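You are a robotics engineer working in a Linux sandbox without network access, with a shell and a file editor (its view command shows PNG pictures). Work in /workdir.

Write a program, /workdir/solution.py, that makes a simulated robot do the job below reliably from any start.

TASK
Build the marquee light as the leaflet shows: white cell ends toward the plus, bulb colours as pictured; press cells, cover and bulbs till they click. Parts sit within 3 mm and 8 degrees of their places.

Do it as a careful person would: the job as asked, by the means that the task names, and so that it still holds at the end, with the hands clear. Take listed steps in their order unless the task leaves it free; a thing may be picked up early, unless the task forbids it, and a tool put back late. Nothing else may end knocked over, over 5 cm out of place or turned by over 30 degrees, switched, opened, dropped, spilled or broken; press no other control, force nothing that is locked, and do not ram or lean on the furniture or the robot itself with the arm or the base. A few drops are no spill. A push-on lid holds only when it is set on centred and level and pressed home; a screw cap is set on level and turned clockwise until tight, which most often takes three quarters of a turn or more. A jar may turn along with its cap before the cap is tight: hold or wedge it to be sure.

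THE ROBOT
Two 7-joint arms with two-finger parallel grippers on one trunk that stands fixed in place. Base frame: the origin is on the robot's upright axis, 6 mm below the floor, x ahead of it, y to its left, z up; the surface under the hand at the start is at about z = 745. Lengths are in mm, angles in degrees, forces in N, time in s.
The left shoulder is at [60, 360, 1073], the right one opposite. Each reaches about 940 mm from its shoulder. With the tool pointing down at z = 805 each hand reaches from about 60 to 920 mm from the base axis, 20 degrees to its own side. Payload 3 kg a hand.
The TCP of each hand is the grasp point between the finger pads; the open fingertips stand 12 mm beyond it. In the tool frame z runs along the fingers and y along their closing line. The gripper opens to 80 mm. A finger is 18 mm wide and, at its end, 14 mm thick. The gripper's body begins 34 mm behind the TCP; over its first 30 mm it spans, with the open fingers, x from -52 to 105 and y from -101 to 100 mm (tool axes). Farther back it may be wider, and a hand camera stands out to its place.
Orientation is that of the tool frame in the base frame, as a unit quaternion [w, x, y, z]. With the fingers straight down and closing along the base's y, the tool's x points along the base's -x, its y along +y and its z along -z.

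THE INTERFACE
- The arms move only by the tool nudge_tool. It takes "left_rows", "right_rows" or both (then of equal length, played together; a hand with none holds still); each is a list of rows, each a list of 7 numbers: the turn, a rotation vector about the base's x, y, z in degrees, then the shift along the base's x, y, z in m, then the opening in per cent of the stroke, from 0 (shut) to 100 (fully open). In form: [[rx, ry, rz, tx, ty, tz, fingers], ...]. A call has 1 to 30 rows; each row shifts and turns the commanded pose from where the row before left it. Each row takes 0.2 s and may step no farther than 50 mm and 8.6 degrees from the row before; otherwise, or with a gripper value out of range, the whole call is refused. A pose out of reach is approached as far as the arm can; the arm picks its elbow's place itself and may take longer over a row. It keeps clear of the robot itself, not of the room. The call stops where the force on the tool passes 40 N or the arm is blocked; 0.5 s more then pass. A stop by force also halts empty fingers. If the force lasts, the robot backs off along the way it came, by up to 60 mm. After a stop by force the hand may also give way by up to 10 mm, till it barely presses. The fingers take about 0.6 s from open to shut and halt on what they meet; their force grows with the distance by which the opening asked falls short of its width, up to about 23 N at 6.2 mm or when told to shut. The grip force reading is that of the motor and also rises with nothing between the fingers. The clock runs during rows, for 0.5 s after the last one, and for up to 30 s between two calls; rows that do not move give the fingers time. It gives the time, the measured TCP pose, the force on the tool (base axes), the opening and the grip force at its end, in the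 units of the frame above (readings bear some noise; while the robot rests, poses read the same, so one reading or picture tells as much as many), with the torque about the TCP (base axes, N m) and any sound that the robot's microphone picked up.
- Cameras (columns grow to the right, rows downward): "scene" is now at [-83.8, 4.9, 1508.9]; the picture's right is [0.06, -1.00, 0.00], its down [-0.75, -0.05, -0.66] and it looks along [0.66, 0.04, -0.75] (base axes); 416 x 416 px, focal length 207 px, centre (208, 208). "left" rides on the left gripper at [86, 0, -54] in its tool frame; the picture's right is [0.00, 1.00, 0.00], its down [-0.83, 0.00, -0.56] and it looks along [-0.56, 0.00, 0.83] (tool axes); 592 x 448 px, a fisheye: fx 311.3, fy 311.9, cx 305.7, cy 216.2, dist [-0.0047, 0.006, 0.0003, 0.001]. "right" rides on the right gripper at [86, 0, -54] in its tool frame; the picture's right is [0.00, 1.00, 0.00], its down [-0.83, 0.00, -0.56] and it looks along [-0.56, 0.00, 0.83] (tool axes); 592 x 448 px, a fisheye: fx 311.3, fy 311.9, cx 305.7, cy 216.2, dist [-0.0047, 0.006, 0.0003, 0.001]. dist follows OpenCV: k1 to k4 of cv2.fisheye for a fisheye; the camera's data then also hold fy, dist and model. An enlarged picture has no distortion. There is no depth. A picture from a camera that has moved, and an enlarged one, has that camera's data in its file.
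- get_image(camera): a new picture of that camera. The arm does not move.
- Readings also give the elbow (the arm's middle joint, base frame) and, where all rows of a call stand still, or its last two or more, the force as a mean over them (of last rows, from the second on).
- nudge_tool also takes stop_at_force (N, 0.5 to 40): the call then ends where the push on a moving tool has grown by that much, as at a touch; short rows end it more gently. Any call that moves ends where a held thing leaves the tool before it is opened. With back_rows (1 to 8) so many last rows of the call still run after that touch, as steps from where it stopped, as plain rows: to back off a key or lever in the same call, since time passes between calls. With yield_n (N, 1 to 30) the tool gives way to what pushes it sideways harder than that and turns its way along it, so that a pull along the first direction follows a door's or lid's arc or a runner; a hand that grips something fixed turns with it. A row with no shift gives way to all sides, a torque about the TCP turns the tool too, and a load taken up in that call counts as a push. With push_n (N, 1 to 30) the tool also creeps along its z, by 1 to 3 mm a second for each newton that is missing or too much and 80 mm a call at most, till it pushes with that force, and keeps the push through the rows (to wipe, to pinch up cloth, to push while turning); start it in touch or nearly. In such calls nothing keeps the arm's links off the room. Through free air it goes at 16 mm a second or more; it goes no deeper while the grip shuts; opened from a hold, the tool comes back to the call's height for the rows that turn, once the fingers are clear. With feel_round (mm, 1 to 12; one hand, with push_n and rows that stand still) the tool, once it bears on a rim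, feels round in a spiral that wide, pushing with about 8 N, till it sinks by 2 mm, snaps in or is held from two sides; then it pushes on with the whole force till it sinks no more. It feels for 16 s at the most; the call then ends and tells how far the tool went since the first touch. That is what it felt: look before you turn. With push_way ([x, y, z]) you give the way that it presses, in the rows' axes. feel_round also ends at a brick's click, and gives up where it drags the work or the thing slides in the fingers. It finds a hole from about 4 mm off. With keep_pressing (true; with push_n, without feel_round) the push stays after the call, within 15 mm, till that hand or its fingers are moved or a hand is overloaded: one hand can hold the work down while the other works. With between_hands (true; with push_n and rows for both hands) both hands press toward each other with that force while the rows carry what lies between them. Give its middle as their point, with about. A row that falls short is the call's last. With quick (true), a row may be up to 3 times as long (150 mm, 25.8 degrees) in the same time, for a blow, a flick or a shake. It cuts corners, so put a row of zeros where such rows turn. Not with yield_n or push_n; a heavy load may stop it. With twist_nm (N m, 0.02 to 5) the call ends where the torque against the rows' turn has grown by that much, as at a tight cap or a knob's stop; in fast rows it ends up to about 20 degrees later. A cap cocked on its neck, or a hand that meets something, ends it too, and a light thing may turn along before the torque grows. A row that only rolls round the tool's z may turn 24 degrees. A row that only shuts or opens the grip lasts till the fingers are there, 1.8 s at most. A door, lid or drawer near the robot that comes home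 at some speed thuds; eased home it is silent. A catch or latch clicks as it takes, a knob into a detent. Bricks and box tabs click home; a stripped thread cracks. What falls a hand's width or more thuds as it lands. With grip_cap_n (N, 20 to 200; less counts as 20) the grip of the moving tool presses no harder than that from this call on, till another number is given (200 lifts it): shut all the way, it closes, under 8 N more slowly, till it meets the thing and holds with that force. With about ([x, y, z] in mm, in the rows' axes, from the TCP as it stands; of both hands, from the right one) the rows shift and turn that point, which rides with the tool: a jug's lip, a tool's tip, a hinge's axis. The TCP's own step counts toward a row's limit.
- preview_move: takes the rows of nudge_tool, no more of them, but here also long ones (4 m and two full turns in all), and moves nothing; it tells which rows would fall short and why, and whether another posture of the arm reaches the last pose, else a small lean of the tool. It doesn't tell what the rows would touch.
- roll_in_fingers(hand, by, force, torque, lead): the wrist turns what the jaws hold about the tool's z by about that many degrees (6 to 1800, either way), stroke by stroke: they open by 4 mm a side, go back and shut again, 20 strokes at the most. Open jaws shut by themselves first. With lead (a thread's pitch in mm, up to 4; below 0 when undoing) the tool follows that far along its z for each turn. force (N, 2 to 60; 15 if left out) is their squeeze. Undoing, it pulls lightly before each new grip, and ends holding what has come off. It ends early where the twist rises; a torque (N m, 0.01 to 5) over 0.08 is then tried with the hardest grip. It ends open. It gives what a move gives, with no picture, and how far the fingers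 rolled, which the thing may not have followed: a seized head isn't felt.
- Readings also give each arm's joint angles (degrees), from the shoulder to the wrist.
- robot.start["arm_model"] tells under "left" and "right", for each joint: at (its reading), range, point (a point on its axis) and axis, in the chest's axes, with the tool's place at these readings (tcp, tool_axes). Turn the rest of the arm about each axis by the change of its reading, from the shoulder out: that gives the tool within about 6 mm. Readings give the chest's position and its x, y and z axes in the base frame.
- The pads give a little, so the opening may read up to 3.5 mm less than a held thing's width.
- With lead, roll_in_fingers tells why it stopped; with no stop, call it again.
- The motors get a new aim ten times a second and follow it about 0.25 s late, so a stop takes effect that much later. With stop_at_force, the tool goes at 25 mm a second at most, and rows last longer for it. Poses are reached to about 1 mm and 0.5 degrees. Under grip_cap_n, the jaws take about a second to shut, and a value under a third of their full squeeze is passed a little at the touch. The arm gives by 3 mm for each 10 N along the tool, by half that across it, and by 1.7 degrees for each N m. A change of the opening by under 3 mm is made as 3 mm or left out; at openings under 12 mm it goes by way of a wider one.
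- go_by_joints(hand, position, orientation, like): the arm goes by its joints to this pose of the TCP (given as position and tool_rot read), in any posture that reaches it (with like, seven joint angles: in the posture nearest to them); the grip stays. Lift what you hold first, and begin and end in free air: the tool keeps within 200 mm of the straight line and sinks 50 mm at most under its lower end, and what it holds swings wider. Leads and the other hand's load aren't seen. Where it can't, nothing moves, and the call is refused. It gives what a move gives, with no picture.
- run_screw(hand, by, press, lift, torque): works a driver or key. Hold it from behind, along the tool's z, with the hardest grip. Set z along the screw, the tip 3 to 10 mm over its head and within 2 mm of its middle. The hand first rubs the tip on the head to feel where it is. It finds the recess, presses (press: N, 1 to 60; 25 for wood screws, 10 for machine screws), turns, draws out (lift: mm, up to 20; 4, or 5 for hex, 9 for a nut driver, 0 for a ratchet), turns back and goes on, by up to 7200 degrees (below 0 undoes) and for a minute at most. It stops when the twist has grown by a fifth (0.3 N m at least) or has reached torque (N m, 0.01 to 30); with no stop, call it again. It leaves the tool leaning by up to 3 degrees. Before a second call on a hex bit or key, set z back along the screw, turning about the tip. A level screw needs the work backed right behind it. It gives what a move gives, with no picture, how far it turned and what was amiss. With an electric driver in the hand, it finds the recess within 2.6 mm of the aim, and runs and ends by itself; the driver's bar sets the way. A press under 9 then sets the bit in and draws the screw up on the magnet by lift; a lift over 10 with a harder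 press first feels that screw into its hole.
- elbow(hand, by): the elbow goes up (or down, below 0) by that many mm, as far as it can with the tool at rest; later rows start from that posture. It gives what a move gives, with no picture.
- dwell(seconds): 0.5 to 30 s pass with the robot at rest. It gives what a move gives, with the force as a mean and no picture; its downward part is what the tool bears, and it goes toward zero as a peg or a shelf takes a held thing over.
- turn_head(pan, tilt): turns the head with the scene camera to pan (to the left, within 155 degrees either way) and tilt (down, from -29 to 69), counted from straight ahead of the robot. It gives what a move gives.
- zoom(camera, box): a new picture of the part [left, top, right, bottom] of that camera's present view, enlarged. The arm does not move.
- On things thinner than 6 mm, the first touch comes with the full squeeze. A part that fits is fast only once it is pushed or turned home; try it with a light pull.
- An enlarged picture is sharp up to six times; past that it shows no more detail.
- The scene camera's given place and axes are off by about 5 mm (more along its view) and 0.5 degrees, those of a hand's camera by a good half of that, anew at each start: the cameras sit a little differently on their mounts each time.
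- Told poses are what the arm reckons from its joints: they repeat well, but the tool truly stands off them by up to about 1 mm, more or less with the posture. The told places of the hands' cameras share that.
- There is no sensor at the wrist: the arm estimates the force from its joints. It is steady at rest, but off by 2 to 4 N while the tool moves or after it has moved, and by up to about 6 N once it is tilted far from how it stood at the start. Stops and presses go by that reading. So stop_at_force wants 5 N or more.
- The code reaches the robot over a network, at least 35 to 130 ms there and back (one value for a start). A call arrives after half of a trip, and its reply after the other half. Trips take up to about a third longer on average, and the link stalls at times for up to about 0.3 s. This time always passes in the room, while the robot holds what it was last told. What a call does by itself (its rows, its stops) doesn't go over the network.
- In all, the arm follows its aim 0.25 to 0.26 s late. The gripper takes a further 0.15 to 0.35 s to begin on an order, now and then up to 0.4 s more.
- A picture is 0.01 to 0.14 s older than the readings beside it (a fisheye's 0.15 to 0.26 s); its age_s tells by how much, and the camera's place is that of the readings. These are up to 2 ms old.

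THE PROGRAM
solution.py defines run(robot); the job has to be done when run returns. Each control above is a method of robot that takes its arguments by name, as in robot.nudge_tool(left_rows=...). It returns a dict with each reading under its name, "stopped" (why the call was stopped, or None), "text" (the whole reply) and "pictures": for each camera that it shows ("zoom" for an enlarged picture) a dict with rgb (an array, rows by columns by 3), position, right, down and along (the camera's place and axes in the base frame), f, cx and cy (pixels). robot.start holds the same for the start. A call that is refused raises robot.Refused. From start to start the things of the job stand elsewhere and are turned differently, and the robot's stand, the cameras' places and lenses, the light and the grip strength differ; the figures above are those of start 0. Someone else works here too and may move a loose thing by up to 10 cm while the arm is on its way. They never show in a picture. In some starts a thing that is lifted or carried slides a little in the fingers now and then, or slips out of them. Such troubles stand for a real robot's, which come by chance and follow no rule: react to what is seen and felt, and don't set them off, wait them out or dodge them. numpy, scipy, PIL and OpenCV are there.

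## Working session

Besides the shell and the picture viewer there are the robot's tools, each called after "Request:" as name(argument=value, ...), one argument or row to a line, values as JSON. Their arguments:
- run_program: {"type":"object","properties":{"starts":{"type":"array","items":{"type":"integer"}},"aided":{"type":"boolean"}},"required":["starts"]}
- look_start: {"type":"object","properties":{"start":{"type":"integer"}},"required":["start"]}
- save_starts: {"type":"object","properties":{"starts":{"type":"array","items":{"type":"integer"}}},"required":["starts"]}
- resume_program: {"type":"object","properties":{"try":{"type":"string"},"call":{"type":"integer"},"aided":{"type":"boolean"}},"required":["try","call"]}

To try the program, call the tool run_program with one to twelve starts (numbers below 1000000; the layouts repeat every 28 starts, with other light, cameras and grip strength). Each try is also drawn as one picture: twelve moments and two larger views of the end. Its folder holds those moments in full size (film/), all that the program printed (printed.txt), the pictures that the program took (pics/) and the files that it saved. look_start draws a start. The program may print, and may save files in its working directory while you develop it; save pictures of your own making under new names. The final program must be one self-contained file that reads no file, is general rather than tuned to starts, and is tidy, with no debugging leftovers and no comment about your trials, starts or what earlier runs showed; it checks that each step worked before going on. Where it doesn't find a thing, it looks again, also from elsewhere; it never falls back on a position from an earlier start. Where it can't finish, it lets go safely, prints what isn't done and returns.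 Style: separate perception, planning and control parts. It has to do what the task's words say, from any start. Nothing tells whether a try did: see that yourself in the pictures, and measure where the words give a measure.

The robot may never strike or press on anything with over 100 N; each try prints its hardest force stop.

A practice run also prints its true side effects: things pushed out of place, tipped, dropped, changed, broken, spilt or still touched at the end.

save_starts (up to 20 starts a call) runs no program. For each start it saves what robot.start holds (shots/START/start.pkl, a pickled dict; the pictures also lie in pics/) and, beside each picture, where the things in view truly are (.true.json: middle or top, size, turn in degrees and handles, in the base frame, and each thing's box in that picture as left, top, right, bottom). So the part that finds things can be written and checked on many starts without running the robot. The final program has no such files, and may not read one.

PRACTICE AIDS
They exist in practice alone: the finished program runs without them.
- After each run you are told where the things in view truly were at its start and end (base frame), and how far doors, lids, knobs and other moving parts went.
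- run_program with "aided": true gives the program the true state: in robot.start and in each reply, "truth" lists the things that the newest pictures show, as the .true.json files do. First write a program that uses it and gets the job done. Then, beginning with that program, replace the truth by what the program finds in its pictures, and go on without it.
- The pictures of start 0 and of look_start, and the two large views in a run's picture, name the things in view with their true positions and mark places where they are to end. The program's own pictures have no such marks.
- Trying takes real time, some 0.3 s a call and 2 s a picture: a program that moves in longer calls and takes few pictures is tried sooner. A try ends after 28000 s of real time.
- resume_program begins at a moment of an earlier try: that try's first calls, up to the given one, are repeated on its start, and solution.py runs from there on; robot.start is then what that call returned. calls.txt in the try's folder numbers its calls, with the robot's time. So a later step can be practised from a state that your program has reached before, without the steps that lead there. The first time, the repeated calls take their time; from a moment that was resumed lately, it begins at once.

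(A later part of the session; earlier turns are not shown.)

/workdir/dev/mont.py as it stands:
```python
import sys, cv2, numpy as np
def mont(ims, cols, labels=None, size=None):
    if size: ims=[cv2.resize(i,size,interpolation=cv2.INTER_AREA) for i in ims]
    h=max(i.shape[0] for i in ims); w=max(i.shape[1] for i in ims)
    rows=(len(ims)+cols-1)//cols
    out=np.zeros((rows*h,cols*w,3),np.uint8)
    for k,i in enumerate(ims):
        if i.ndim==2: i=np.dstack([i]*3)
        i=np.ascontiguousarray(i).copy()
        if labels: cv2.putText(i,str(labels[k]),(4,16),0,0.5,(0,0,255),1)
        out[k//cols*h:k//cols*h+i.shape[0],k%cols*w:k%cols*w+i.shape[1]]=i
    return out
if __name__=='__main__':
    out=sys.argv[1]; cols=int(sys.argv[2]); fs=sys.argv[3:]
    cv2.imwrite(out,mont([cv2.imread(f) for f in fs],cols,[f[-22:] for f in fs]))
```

View /workdir/v/a.png

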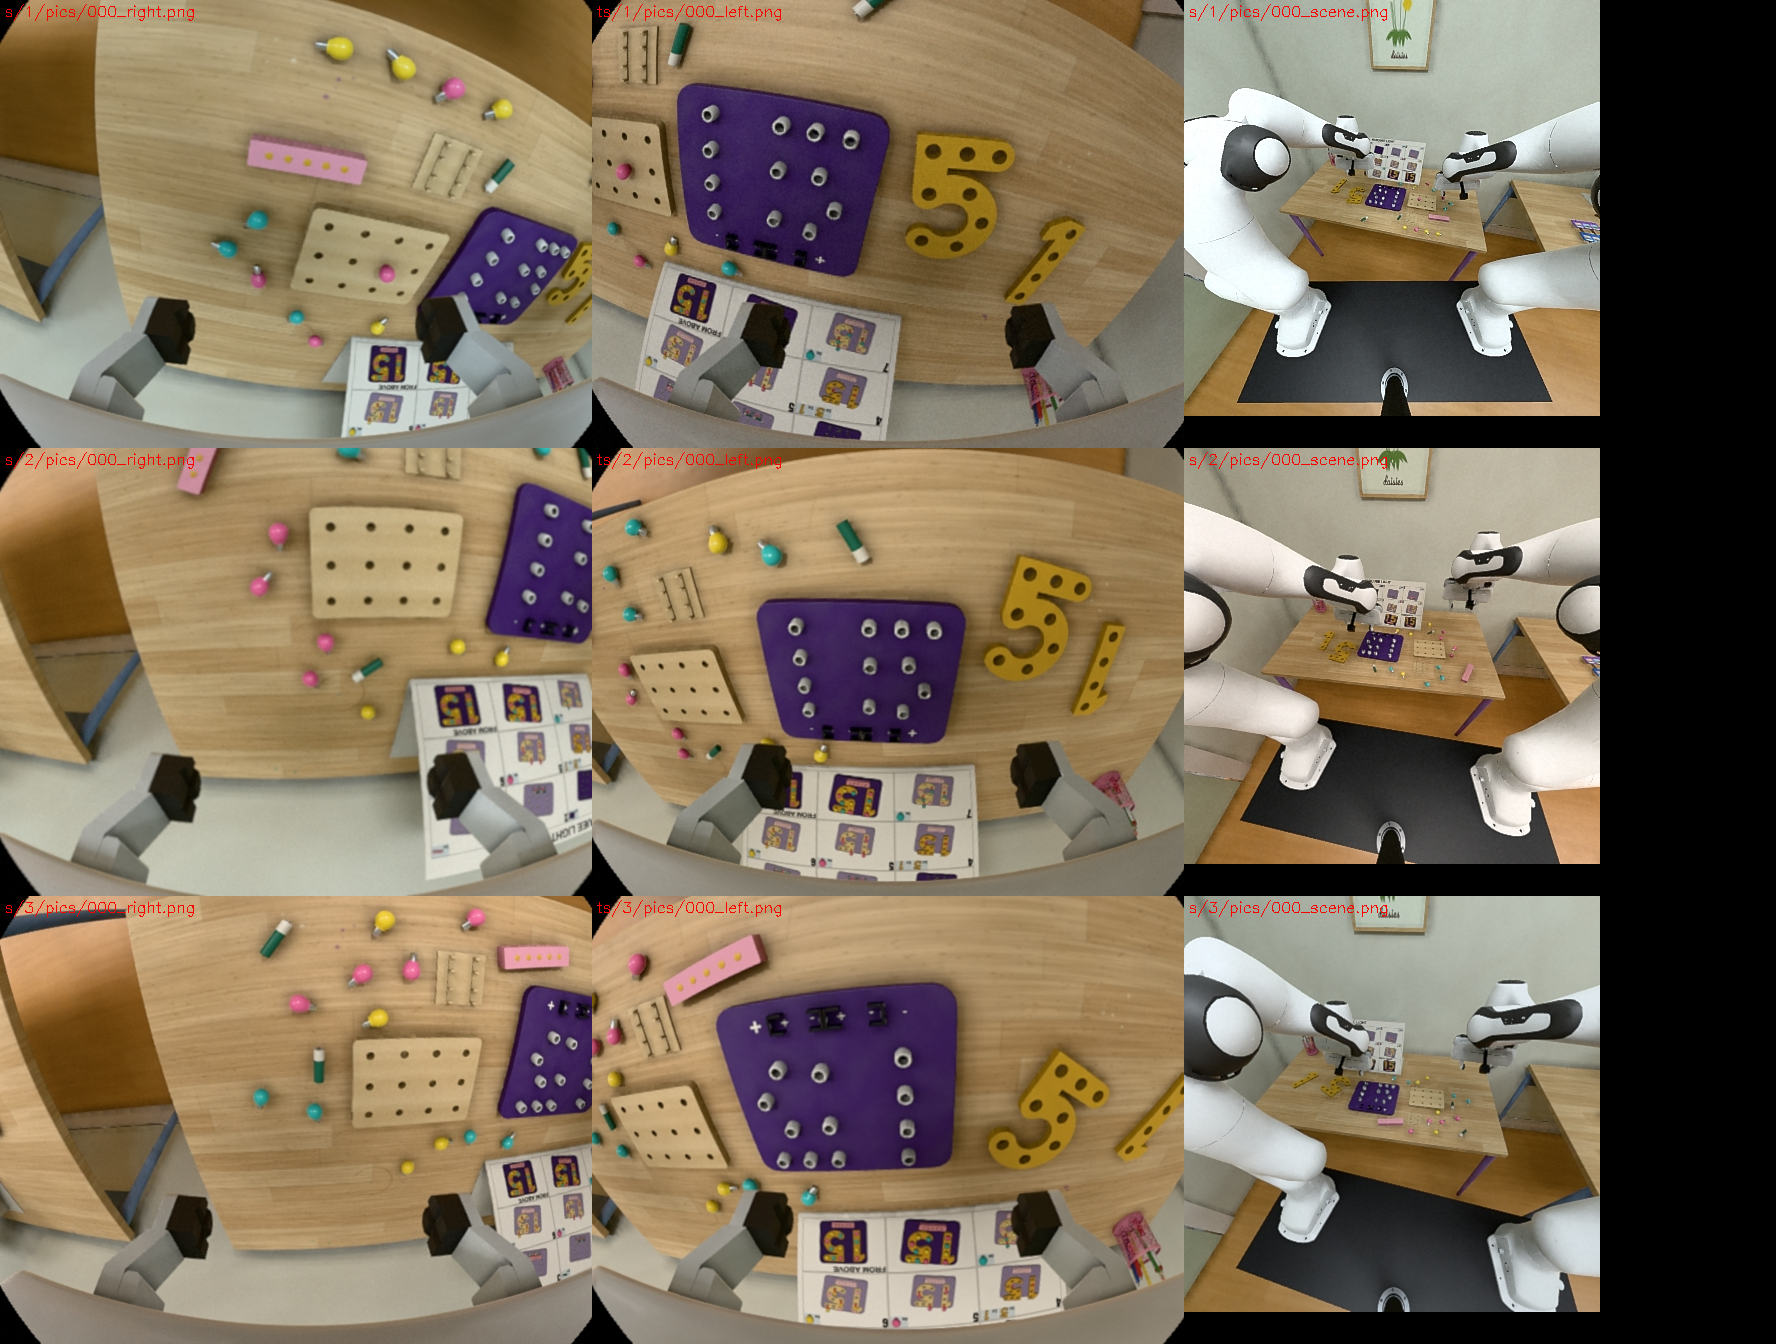

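View /workdir/v/b.png

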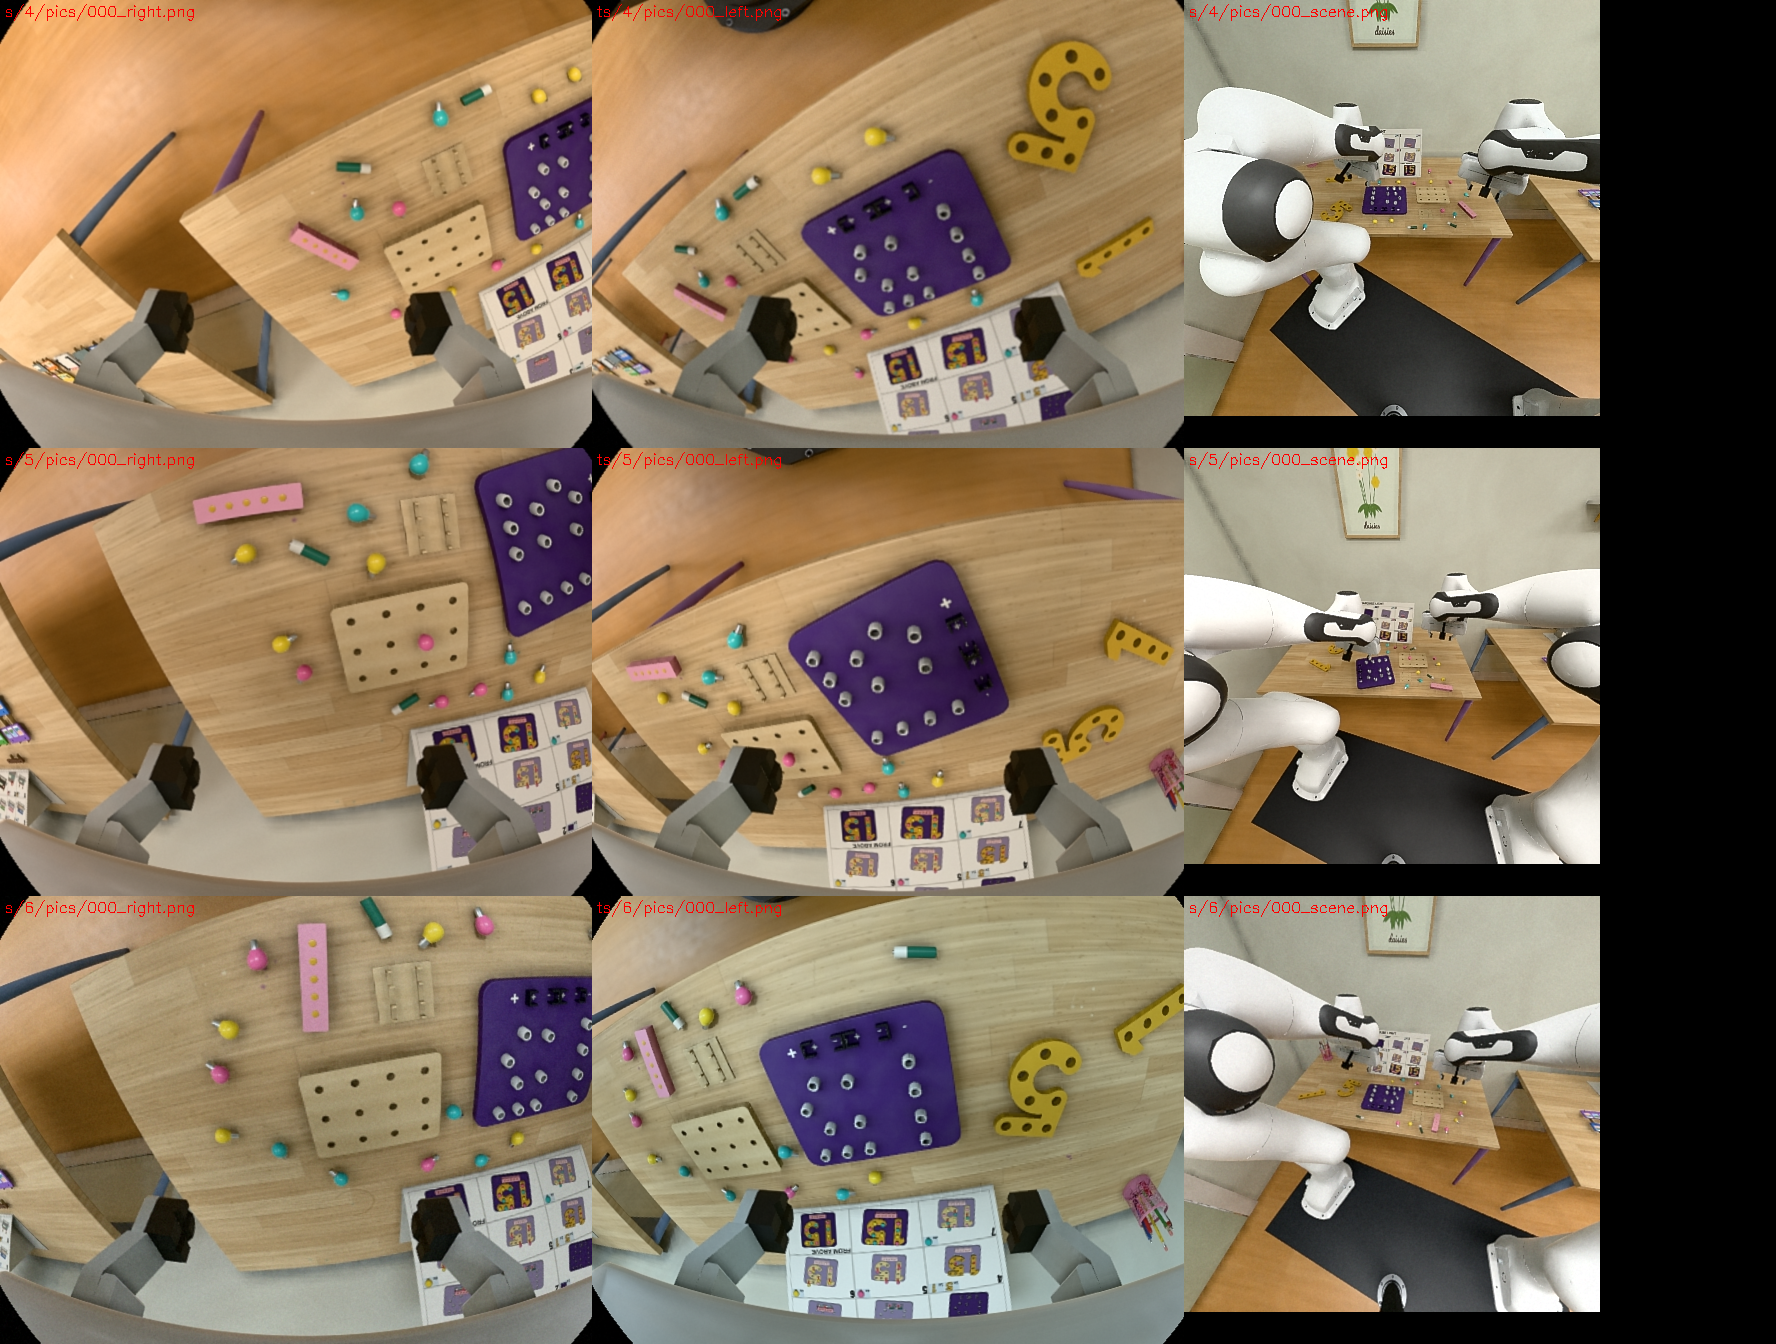

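```bash
cd /workdir; cat > solution.py <<'E'
import numpy as np, cv2, json
from scipy.spatial.transform import Rotation as Rot
def run(robot):
    s=robot.start
    print(json.dumps(s.get('truth'))[:6000])
    print([m for m in dir(robot) if not m.startswith('_')])
    r=robot.nudge_tool(left_rows=[[0,0,0,-0.01,0.04,0,100]]*10)
    print(r['text']); print(r.keys(), r['pictures'].keys())
    r=robot.get_image(camera='scene')
    print(r['text'])
    r=robot.zoom(camera='scene',box=[175,100,255,180])
    print(r['text']); print({k:(v.shape if k=='rgb' else v) for k,v in r['pictures']['zoom'].items()})
    r=robot.zoom(camera='scene',box=[110,100,310,300])
    r=robot.nudge_tool(left_rows=[[0,-3,0,0.025,-0.045,-0.007,100]]*10)
    print(r['text'])
    r=robot.get_image(camera='left')
    r=robot.zoom(camera='left',box=[150,70,450,370])
    print(r['text']); print({k:(v.shape if k=='rgb' else v) for k,v in r['pictures']['zoom'].items()})
    r=robot.zoom(camera='left',box=[200,100,300,200])
    print(r['text']); print({k:(v.shape if k=='rgb' else v) for k,v in r['pictures']['zoom'].items()})
E
```

```text
(no output)
```

Request:
run_program(
  starts=[0],
  aided=true,
)

```text
start 0: the program crashed; ended at 3 s after 5 calls; force stops 0; side effects: none; picture: runs/003_start0/film.png
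truly, at the start (base frame, mm): marquee board middle [729.0, 98.0, 760.0], turned -6.0 degrees; gold numeral one middle [646.0, 433.0, 751.0], turned -164.0 degrees; gold numeral five middle [779.0, 312.0, 751.0], turned -12.0 degrees; pink globe bulb middle [840.0, -155.0, 755.0], turned -166.0 degrees; yellow globe bulb middle [787.0, -144.0, 755.0], turned 126.0 degrees; teal globe bulb middle [641.0, -310.0, 755.0], turned 11.0 degrees; pink globe bulb middle [689.0, -349.0, 755.0], turned -104.0 degrees; yellow globe bulb middle [805.0, -220.0, 755.0], turned -22.0 degrees; teal globe bulb middle [539.0, -323.0, 755.0], turned -71.0 degrees; pink globe bulb middle [563.0, -61.0, 755.0], turned -98.0 degrees; yellow globe bulb middle [814.0, -331.0, 755.0], turned 125.0 degrees; teal globe bulb middle [563.0, 127.0, 755.0], turned -22.0 degrees; pink globe bulb middle [465.0, -314.0, 755.0], turned -64.0 degrees; yellow globe bulb middle [524.0, 76.0, 755.0], turned -81.0 degrees; teal globe bulb middle [540.0, -253.0, 755.0], turned -10.0 degrees; light cell middle [423.0, -13.0, 753.0], turned 70.0 degrees
truly, at the end (base frame, mm): marquee board middle [729.0, 98.0, 760.0], turned -6.0 degrees; gold numeral one middle [646.0, 433.0, 751.0], turned -164.0 degrees; gold numeral five middle [779.0, 312.0, 751.0], turned -12.0 degrees; pink globe bulb middle [840.0, -155.0, 755.0], turned -166.0 degrees; yellow globe bulb middle [787.0, -144.0, 755.0], turned 126.0 degrees; teal globe bulb middle [641.0, -310.0, 755.0], turned 11.0 degrees; pink globe bulb middle [689.0, -349.0, 755.0], turned -104.0 degrees; yellow globe bulb middle [805.0, -220.0, 755.0], turned -22.0 degrees; teal globe bulb middle [539.0, -323.0, 755.0], turned -71.0 degrees; pink globe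 bulb middle [563.0, -61.0, 755.0], turned -98.0 degrees; yellow globe bulb middle [814.0, -331.0, 755.0], turned 125.0 degrees; teal globe bulb middle [563.0, 127.0, 755.0], turned -22.0 degrees; pink globe bulb middle [465.0, -314.0, 755.0], turned -64.0 degrees; yellow globe bulb middle [524.0, 76.0, 755.0], turned -81.0 degrees; teal globe bulb middle [540.0, -253.0, 755.0], turned -10.0 degrees; light cell middle [423.0, -13.0, 753.0], turned 70.0 degrees
0, 770.0]}, {"name": "teal globe bulb", "centre": [540.0, -253.0, 755.0], "size": [22.0, 22.0, 35.0], "yaw": -10.0, "tilt": 74, "foot_top_z": [739.0, 770.0]}, {"name": "light cell", "centre": [423.0, -13.0, 753.0], "size": [50.0, 14.0, 14.0], "yaw": 70.0, "tilt": 69, "foot_top_z": [743.0, 762.0]}]
['Refused', 'start']
t: 2.6
left_position: [491.7, 516.6, 1019.8]
left_tool_rot: [0.001, 0.001, 1.0, -0.002]
left_force: [-1.7, -1.7, 0.9]
left_moment: [0.27, -0.26, 0.02]
left_grip_width: 80.1
left_gripper_force: 0.1
left_joint angles: [-2.1, -12.0, -17.6, 139.5, -4.3, 51.9, -16.8]
left_elbow: [70.9, 384.8, 1398.0]
right_position: [572.0, -376.0, 1010.6]
right_tool_rot: [0.0, 0.0, 1.0, 0.0]
right_force: [0.1, -1.1, 0.2]
right_moment: [0.22, -0.27, 0.08]
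right_grip_width: 80.1
right_gripper_force: 0.0
right_joint angles: [-1.9, -1.9, 0.1, 130.3, 0.0, 51.6, -1.8]
right_elbow: [131.9, -362.1, 1392.1]
left joints allow a turn about the tool's z of: [230.0, -140.0]
chest position: [0.1, -0.2, 1072.8]
chest axes: [[1.0, 0.0001, 0.0], [-0.0001, 1.0, 0.0001], [0.0, -0.0001, 1.0]]
head pan, tilt: [3.5, 48.9]
dict_keys(['stopped', 'text', 't', 'left_position', 'left_tool_rot', 'left_force', 'left_moment', 'left_grip_width', 'left_gripper_force', 'left_joint angles', 'left_elbow', 'right_position', 'right_tool_rot', 'right_force', 'right_moment', 'right_grip_width', 'right_gripper_force', 'right_joint angles', 'right_elbow', "left joints allow a turn about the tool's z of", 'chest position', 'chest axes', 'head pan, tilt', 'truth', 'pictures']) dict_keys([])
taken
5.20 times; it has an f, cx and cy of its own
{'position': array([ -83.9,    5. , 1508.9]), 'right': array([ 6.130e-02, -9.981e-01,  1.000e-04]), 'down': array([-0.7521, -0.0462, -0.6574]), 'along': array([ 0.6561,  0.0402, -0.7536]), 'f': 1074.8, 'cx': 171.6, 'cy': 561.6, 'age_s': 0.092, 'rgb': (416, 416, 3)}
Traceback (most recent call last):
  File "solution.py", line 14, in run
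    r=robot.nudge_tool(left_rows=[[0,-3,0,0.025,-0.045,-0.007,100]]*10)
Refused: row 1 steps farther than a row can; nothing moved
```

```bash
cd /workdir; ls -R runs/003_start0; cat runs/003_start0/calls.txt; python3 -c "
import cv2,glob
f=sorted(glob.glob('runs/003_start0/pics/*zoom*.png'))
print(f)
cv2.imwrite('v/a.png',cv2.resize(cv2.imread(f[0]),None,fx=3,fy=3,interpolation=cv2.INTER_CUBIC))"
```

```text
runs/003_start0:
calls.txt
film
film.png
pics
printed.txt
solution.py

runs/003_start0/film:
00_0s.png
01_0s.png
02_0s.png
03_3s.png
04_3s.png
05_3s.png
06_3s.png
07_3s.png
08_3s.png
09_3s.png
10_3s.png
11_3s.png

runs/003_start0/pics:
000_left.json
000_left.png
000_right.json
000_right.png
000_scene.json
000_scene.png
002_scene.json
002_scene.png
003_zoom.json
003_zoom.png
004_zoom.json
004_zoom.png
1 2.6 s nudge_tool
2 2.7 s get_image
3 2.7 s zoom
4 2.8 s zoom
['runs/003_start0/pics/003_zoom.png', 'runs/003_start0/pics/004_zoom.png']
```

View /workdir/v/a.png

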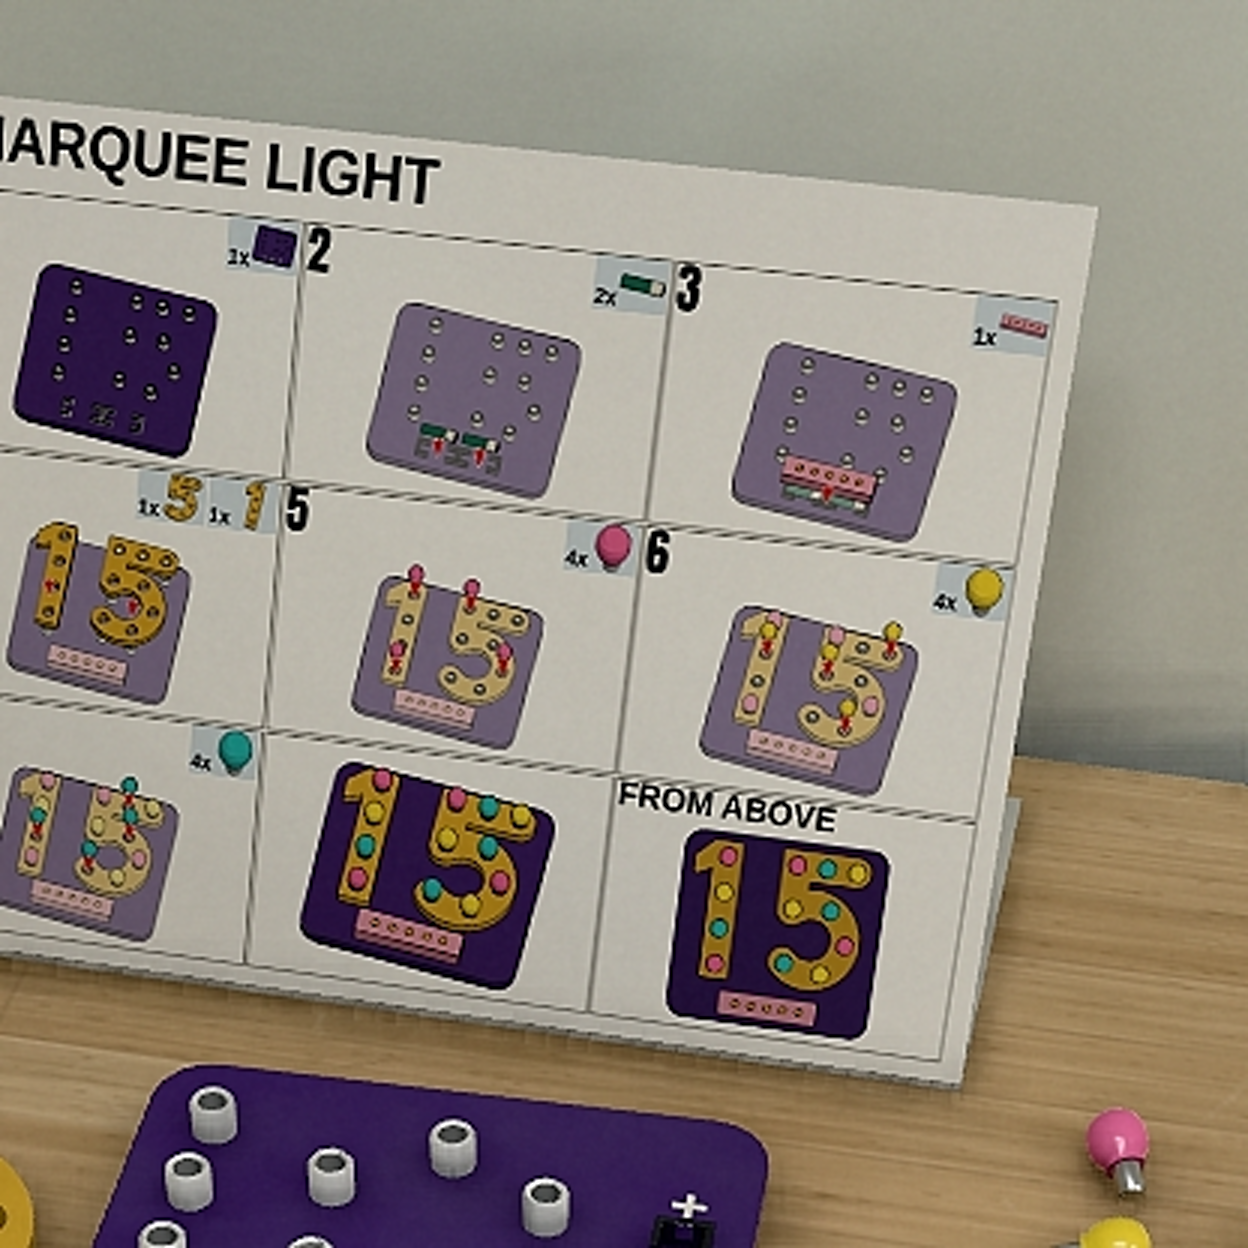

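View /workdir/runs/003_start0/film.png

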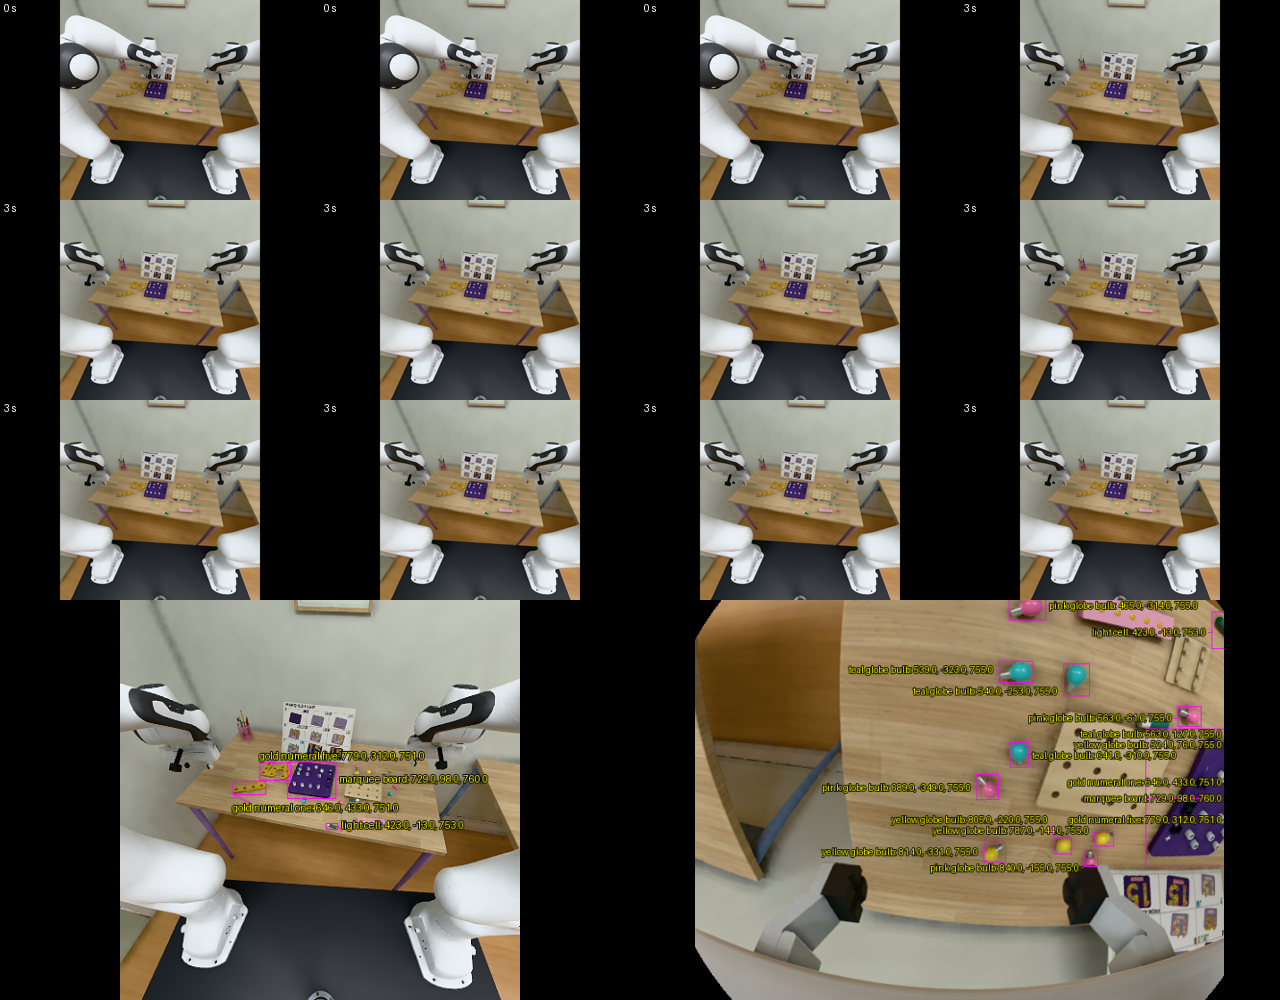

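```bash
cd /workdir; cat > dev/base0.py <<'E'
import numpy as np, cv2, json, time
from scipy.spatial.transform import Rotation as Rot
np.set_printoptions(precision=2,suppress=True,linewidth=160)
DOWN=np.diag([-1.,1,-1])
def rz(a): return Rot.from_euler('z',a,degrees=True).as_matrix()
def ry(a): return Rot.from_euler('y',a,degrees=True).as_matrix()
def rx(a): return Rot.from_euler('x',a,degrees=True).as_matrix()
class B:
    def __init__(s,robot):
        s.r=robot; s.s=robot.start; s.g={h:(100 if s.s[h+'_gripper_force']<5 else 0) for h in('left','right')}; s.n=0
        for h in s.g:
            if s.g[h]: s.g[h]=min(100,s.s[h+'_grip_width']/0.8)
    def pose(s,h):
        q=s.s[h+'_tool_rot']; return np.array(s.s[h+'_position']),Rot.from_quat([q[1],q[2],q[3],q[0]]).as_matrix()
    def nudge(s,h,rows,**k):
        s.s=s.r.nudge_tool(**{h+'_rows':[[float(x) for x in r] for r in rows]},**k); s.n+=1
        if s.s['stopped']: print('  STOP',s.s['stopped'])
        return s.s
    def move(s,h,p=None,R=None,g=None,step=45,deg=8,**k):
        p0,R0=s.pose(h)
        if g is not None: s.g[h]=g/0.8
        d=np.zeros(3) if p is None else np.array(p)-p0
        w=np.zeros(3) if R is None else Rot.from_matrix(R@R0.T).as_rotvec(degrees=True)
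        n=int(max(1,np.ceil(np.linalg.norm(d)/step),np.ceil(np.linalg.norm(w)/deg)))
        rows=[[*(w/n),*(d/n/1000),s.g[h]]]*n
        for i in range(0,n,30):
            s.nudge(h,rows[i:i+30],**k)
            if s.s['stopped']: break
        return s.s
    def rel(s,h,d,step=45,**k):
        d=np.array(d,float); n=int(max(1,np.ceil(np.linalg.norm(d)/step)))
        return s.nudge(h,[[0,0,0,*(d/n/1000),s.g[h]]]*n,**k)
    def grip(s,h,g,n=1,**k):
        s.g[h]=g/0.8; return s.nudge(h,[[0,0,0,0,0,0,s.g[h]]]*n,**k)
    def show(s,h,tag=''):
        p,R=s.pose(h)
        ex={k:v for k,v in s.s.items() if not k.startswith(('left','right','chest','head')) and k not in('text','truth','pictures','arm_model','t','stopped')}
        print(s.n,tag,'t',s.s['t'],h,p,'z',R[:,2],'F',s.s[h+'_force'],'w',s.s[h+'_grip_width'],s.s[h+'_gripper_force'],ex)
    def img(s,c):
        s.n+=1; r=s.r.get_image(camera=c); s.truth=r.get('truth'); return r['pictures'][c]
    def zoom(s,c,box):
        s.n+=1; r=s.r.zoom(camera=c,box=[int(b) for b in box]); s.truth=r.get('truth'); return r['pictures']['zoom']
CAMP=np.array([86.,0,-54]); CAMR=np.array([[0,1,0],[-.826,0,-.5637],[-.5637,0,.826]]).T
def view_pose(target,dist,yaw=0,pitch=0):
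    R=rz(yaw)@ry(pitch)@DOWN
    c=np.array(target)-dist*(R@CAMR[:,2])
    return c-R@CAMP,R
E
cat > dev/e1.py <<'E'
def run(robot):
    b=B(robot)
    # look at the right gripper from the side with the scene camera
    b.move('left',[480,520,1020],DOWN)
    # tool y along the scene camera's ray
    cam=np.array([-83.8,4.9,1508.9]); p=np.array([450,0,1000.]); ray=(p-cam)/np.linalg.norm(p-cam)
    z=np.array([0,1.,0]); y=-ray; x=np.cross(y,z); R=np.array([x,y,z]).T
    b.move('right',p,R,g=30); print(b.s['text'])
    b.img('scene'); b.zoom('scene',[190,130,310,250]); b.zoom('scene',[195,150,264,219])
    b.move('right',p,R@rz(-90),g=30); print(b.s['text'])
    b.zoom('scene',[190,130,310,250]); b.zoom('scene',[195,150,264,219])
    b.img('right'); b.zoom('right',[206,250,406,400])
    b.move('right',[500,-350,1000],DOWN,g=80)
    for t,d in (([540,-253,755],180),([650,-170,760],260),([480,-100,755],200),([450,-200,755],200)):
        b.move('right',*view_pose(t,d,0,20)); b.show('right')
        b.zoom('right',[156,104,456,330])
    b.move('right',[500,-350,1000],DOWN,g=80)
    b.move('left',*view_pose([729,98,760],330,0,30)); b.show('left')
    b.zoom('left',[136,87,476,345])
    b.move('left',*view_pose([720,10,760],180,0,10)); b.show('left')
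    b.zoom('left',[156,104,456,330])
    b.move('left',*view_pose([720,10,760],180,-90,0)); b.show('left')
    b.zoom('left',[156,104,456,330])
E
cat dev/base0.py dev/e1.py > solution.py
```

```text
(no output)
```

Request:
run_program(
  starts=[0],
  aided=true,
)

```text
start 0: the program ran to its end; ended at 32 s after 26 calls; force stops 0; side effects: none; picture: runs/004_start0/film.png
truly, at the start (base frame, mm): marquee board middle [729.0, 98.0, 760.0], turned -6.0 degrees; gold numeral one middle [646.0, 433.0, 751.0], turned -164.0 degrees; gold numeral five middle [779.0, 312.0, 751.0], turned -12.0 degrees; pink globe bulb middle [840.0, -155.0, 755.0], turned -166.0 degrees; yellow globe bulb middle [787.0, -144.0, 755.0], turned 126.0 degrees; teal globe bulb middle [641.0, -310.0, 755.0], turned 11.0 degrees; pink globe bulb middle [689.0, -349.0, 755.0], turned -104.0 degrees; yellow globe bulb middle [805.0, -220.0, 755.0], turned -22.0 degrees; teal globe bulb middle [539.0, -323.0, 755.0], turned -71.0 degrees; pink globe bulb middle [563.0, -61.0, 755.0], turned -98.0 degrees; yellow globe bulb middle [814.0, -331.0, 755.0], turned 125.0 degrees; teal globe bulb middle [563.0, 127.0, 755.0], turned -22.0 degrees; pink globe bulb middle [465.0, -314.0, 755.0], turned -64.0 degrees; yellow globe bulb middle [524.0, 76.0, 755.0], turned -81.0 degrees; teal globe bulb middle [540.0, -253.0, 755.0], turned -10.0 degrees; light cell middle [423.0, -13.0, 753.0], turned 70.0 degrees
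truly, at the end (base frame, mm): marquee board middle [729.0, 98.0, 760.0], turned -6.0 degrees; gold numeral one middle [646.0, 433.0, 751.0], turned -164.0 degrees; gold numeral five middle [779.0, 312.0, 751.0], turned -12.0 degrees; pink globe bulb middle [840.0, -155.0, 755.0], turned -166.0 degrees; yellow globe bulb middle [787.0, -144.0, 755.0], turned 126.0 degrees; teal globe bulb middle [641.0, -310.0, 755.0], turned 11.0 degrees; pink globe bulb middle [689.0, -349.0, 755.0], turned -104.0 degrees; yellow globe bulb middle [805.0, -220.0, 755.0], turned -22.0 degrees; teal globe bulb middle [539.0, -323.0, 755.0], turned -71.0 degrees; pink globe bulb middle [563.0, -61.0, 755.0], turned -98.0 degrees; yellow globe bulb middle [814.0, -331.0, 755.0], turned 125.0 degrees; teal globe bulb middle [563.0, 127.0, 755.0], turned -22.0 degrees; pink globe bulb middle [465.0, -314.0, 755.0], turned -64.0 degrees; yellow globe bulb middle [524.0, 76.0, 755.0], turned -81.0 degrees; teal globe bulb middle [540.0, -253.0, 755.0], turned -10.0 degrees; light cell middle [423.0, -13.0, 753.0], turned 70.0 degrees
t: 6.5
left_position: [480.9, 519.5, 1020.1]
left_tool_rot: [0.0, 0.0, 1.0, 0.0]
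left_force: [-1.3, -0.5, -0.4]
left_moment: [0.12, -0.07, -0.02]
left_grip_width: 80.1
left_gripper_force: 0.1
left_joint angles: [-2.3, -13.6, -18.1, 141.1, -5.3, 51.9, -16.7]
left_elbow: [61.0, 385.9, 1398.9]
right_position: [449.4, 0.4, 1000.5]
right_tool_rot: [0.279, -0.277, 0.651, 0.649]
right_force: [-1.4, 1.5, 3.5]
right_moment: [0.08, -0.1, 0.05]
right_grip_width: 29.7
right_gripper_force: 0.0
right_joint angles: [21.1, 7.6, 2.7, 143.5, 111.2, 78.3, -109.6]
right_elbow: [174.0, -312.0, 1375.2]
right joints allow a turn about the tool's z of: [220.0, -100.0]
chest position: [-0.1, -0.1, 1072.8]
chest axes: [[1.0, 0.0001, 0.0002], [-0.0001, 1.0, 0.0], [-0.0002, 0.0, 1.0]]
head pan, tilt: [3.5, 48.9]
t: 9.8
left_position: [481.0, 519.3, 1020.1]
left_tool_rot: [0.0, 0.0, 1.0, 0.0]
left_force: [-0.4, 1.2, -0.8]
left_moment: [-0.01, -0.06, -0.04]
left_grip_width: 80.1
left_gripper_force: 0.0
left_joint angles: [-2.3, -13.7, -18.1, 141.1, -5.3, 52.0, -16.7]
left_elbow: [60.0, 386.1, 1398.7]
right_position: [450.9, 0.2, 1000.6]
right_tool_rot: [-0.655, 0.659, -0.264, -0.26]
right_force: [-1.0, 0.3, 4.2]
right_moment: [0.14, -0.15, -0.1]
right_grip_width: 29.7
right_gripper_force: 0.0
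right_joint angles: [21.9, 7.5, 1.8, 143.3, 110.8, 78.1, -199.5]
right_elbow: [173.0, -312.1, 1375.1]
right joints allow a turn about the tool's z of: [310.0, -10.0]
chest position: [0.2, -0.1, 1072.8]
chest axes: [[1.0, 0.0, -0.0001], [0.0, 1.0, 0.0], [0.0001, 0.0, 1.0]]
head pan, tilt: [3.5, 48.9]
12  t 16.2 right [ 558.6 -252.1  848.5] z [-0.34 -0.   -0.94] F [-0.3, -1.0, 1.4] w 79.8 0.0 {}
14  t 17.7 right [ 647.7 -171.1  932.2] z [-0.34 -0.   -0.94] F [0.1, -1.5, -0.3] w 79.8 0.0 {}
16  t 19.5 right [492.7 -99.4 868.3] z [-0.34  0.01 -0.94] F [0.8, -1.0, 0.4] w 79.8 0.1 {}
18  t 20.8 right [ 463.2 -200.4  869. ] z [-0.34  0.   -0.94] F [1.4, -0.7, 2.1] w 79.8 0.1 {}
21  t 25.6 left [ 719.3  145.  1001.8] z [-0.45  0.   -0.9 ] F [-0.3, 0.0, -1.1] w 80.1 0.1 {}
23  t 28.1 left [721.5  11.6 855.2] z [-0.18  0.   -0.98] F [-0.2, -0.3, -0.1] w 80.1 0.0 {}
25  t 31.4 left [720.5  25.9 856.1] z [-0. -0. -1.] F [-2.6, 0.1, -0.8] w 80.1 0.1 {}
```

```bash
cd /workdir; d=$(ls -d runs/* | tail -1); ls $d/pics/*.png
```

```text
runs/004_start0/pics/000_left.png
runs/004_start0/pics/000_right.png
runs/004_start0/pics/000_scene.png
runs/004_start0/pics/004_scene.png
runs/004_start0/pics/005_zoom.png
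runs/004_start0/pics/006_zoom.png
runs/004_start0/pics/008_zoom.png
runs/004_start0/pics/009_zoom.png
runs/004_start0/pics/010_right.png
runs/004_start0/pics/011_zoom.png
runs/004_start0/pics/015_zoom.png
runs/004_start0/pics/017_zoom.png
runs/004_start0/pics/019_zoom.png
runs/004_start0/pics/022_zoom.png
runs/004_start0/pics/026_zoom.png
runs/004_start0/pics/028_zoom.png
runs/004_start0/pics/031_zoom.png
```

```bash
cd /workdir; d=$(ls -d runs/* | tail -1); python3 dev/mont.py v/a.png 3 $d/pics/00[4-9]*.png $d/pics/01[01]*.png;  python3 dev/mont.py v/b.png 3 $d/pics/01[2-9]*.png $d/pics/0[23]*.png; cat $d/calls.txt; cat $d/pics/015_zoom.json
```

```text
1 3.3 s nudge_tool
2 6.5 s nudge_tool
3 6.6 s get_image
4 6.7 s zoom
5 6.8 s zoom
6 9.8 s nudge_tool
7 9.9 s zoom
8 10.0 s zoom
9 10.1 s get_image
10 10.2 s zoom
11 14.6 s nudge_tool
12 16.2 s nudge_tool
13 16.3 s zoom
14 17.7 s nudge_tool
15 17.8 s zoom
16 19.5 s nudge_tool
17 19.6 s zoom
18 20.8 s nudge_tool
19 20.9 s zoom
20 22.5 s nudge_tool
21 25.6 s nudge_tool
22 25.7 s zoom
23 28.1 s nudge_tool
24 28.2 s zoom
25 31.4 s nudge_tool
26 31.5 s zoom
{"position": [495.5, -251.5, 928.5], "right": [-0.0007, 1.0, -0.0021], "down": [0.9692, 0.0013, 0.2463], "along": [0.2463, -0.0019, -0.9692], "f": 536.9, "cx": 295.1, "cy": 294.1, "age_s": 0.197}
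```

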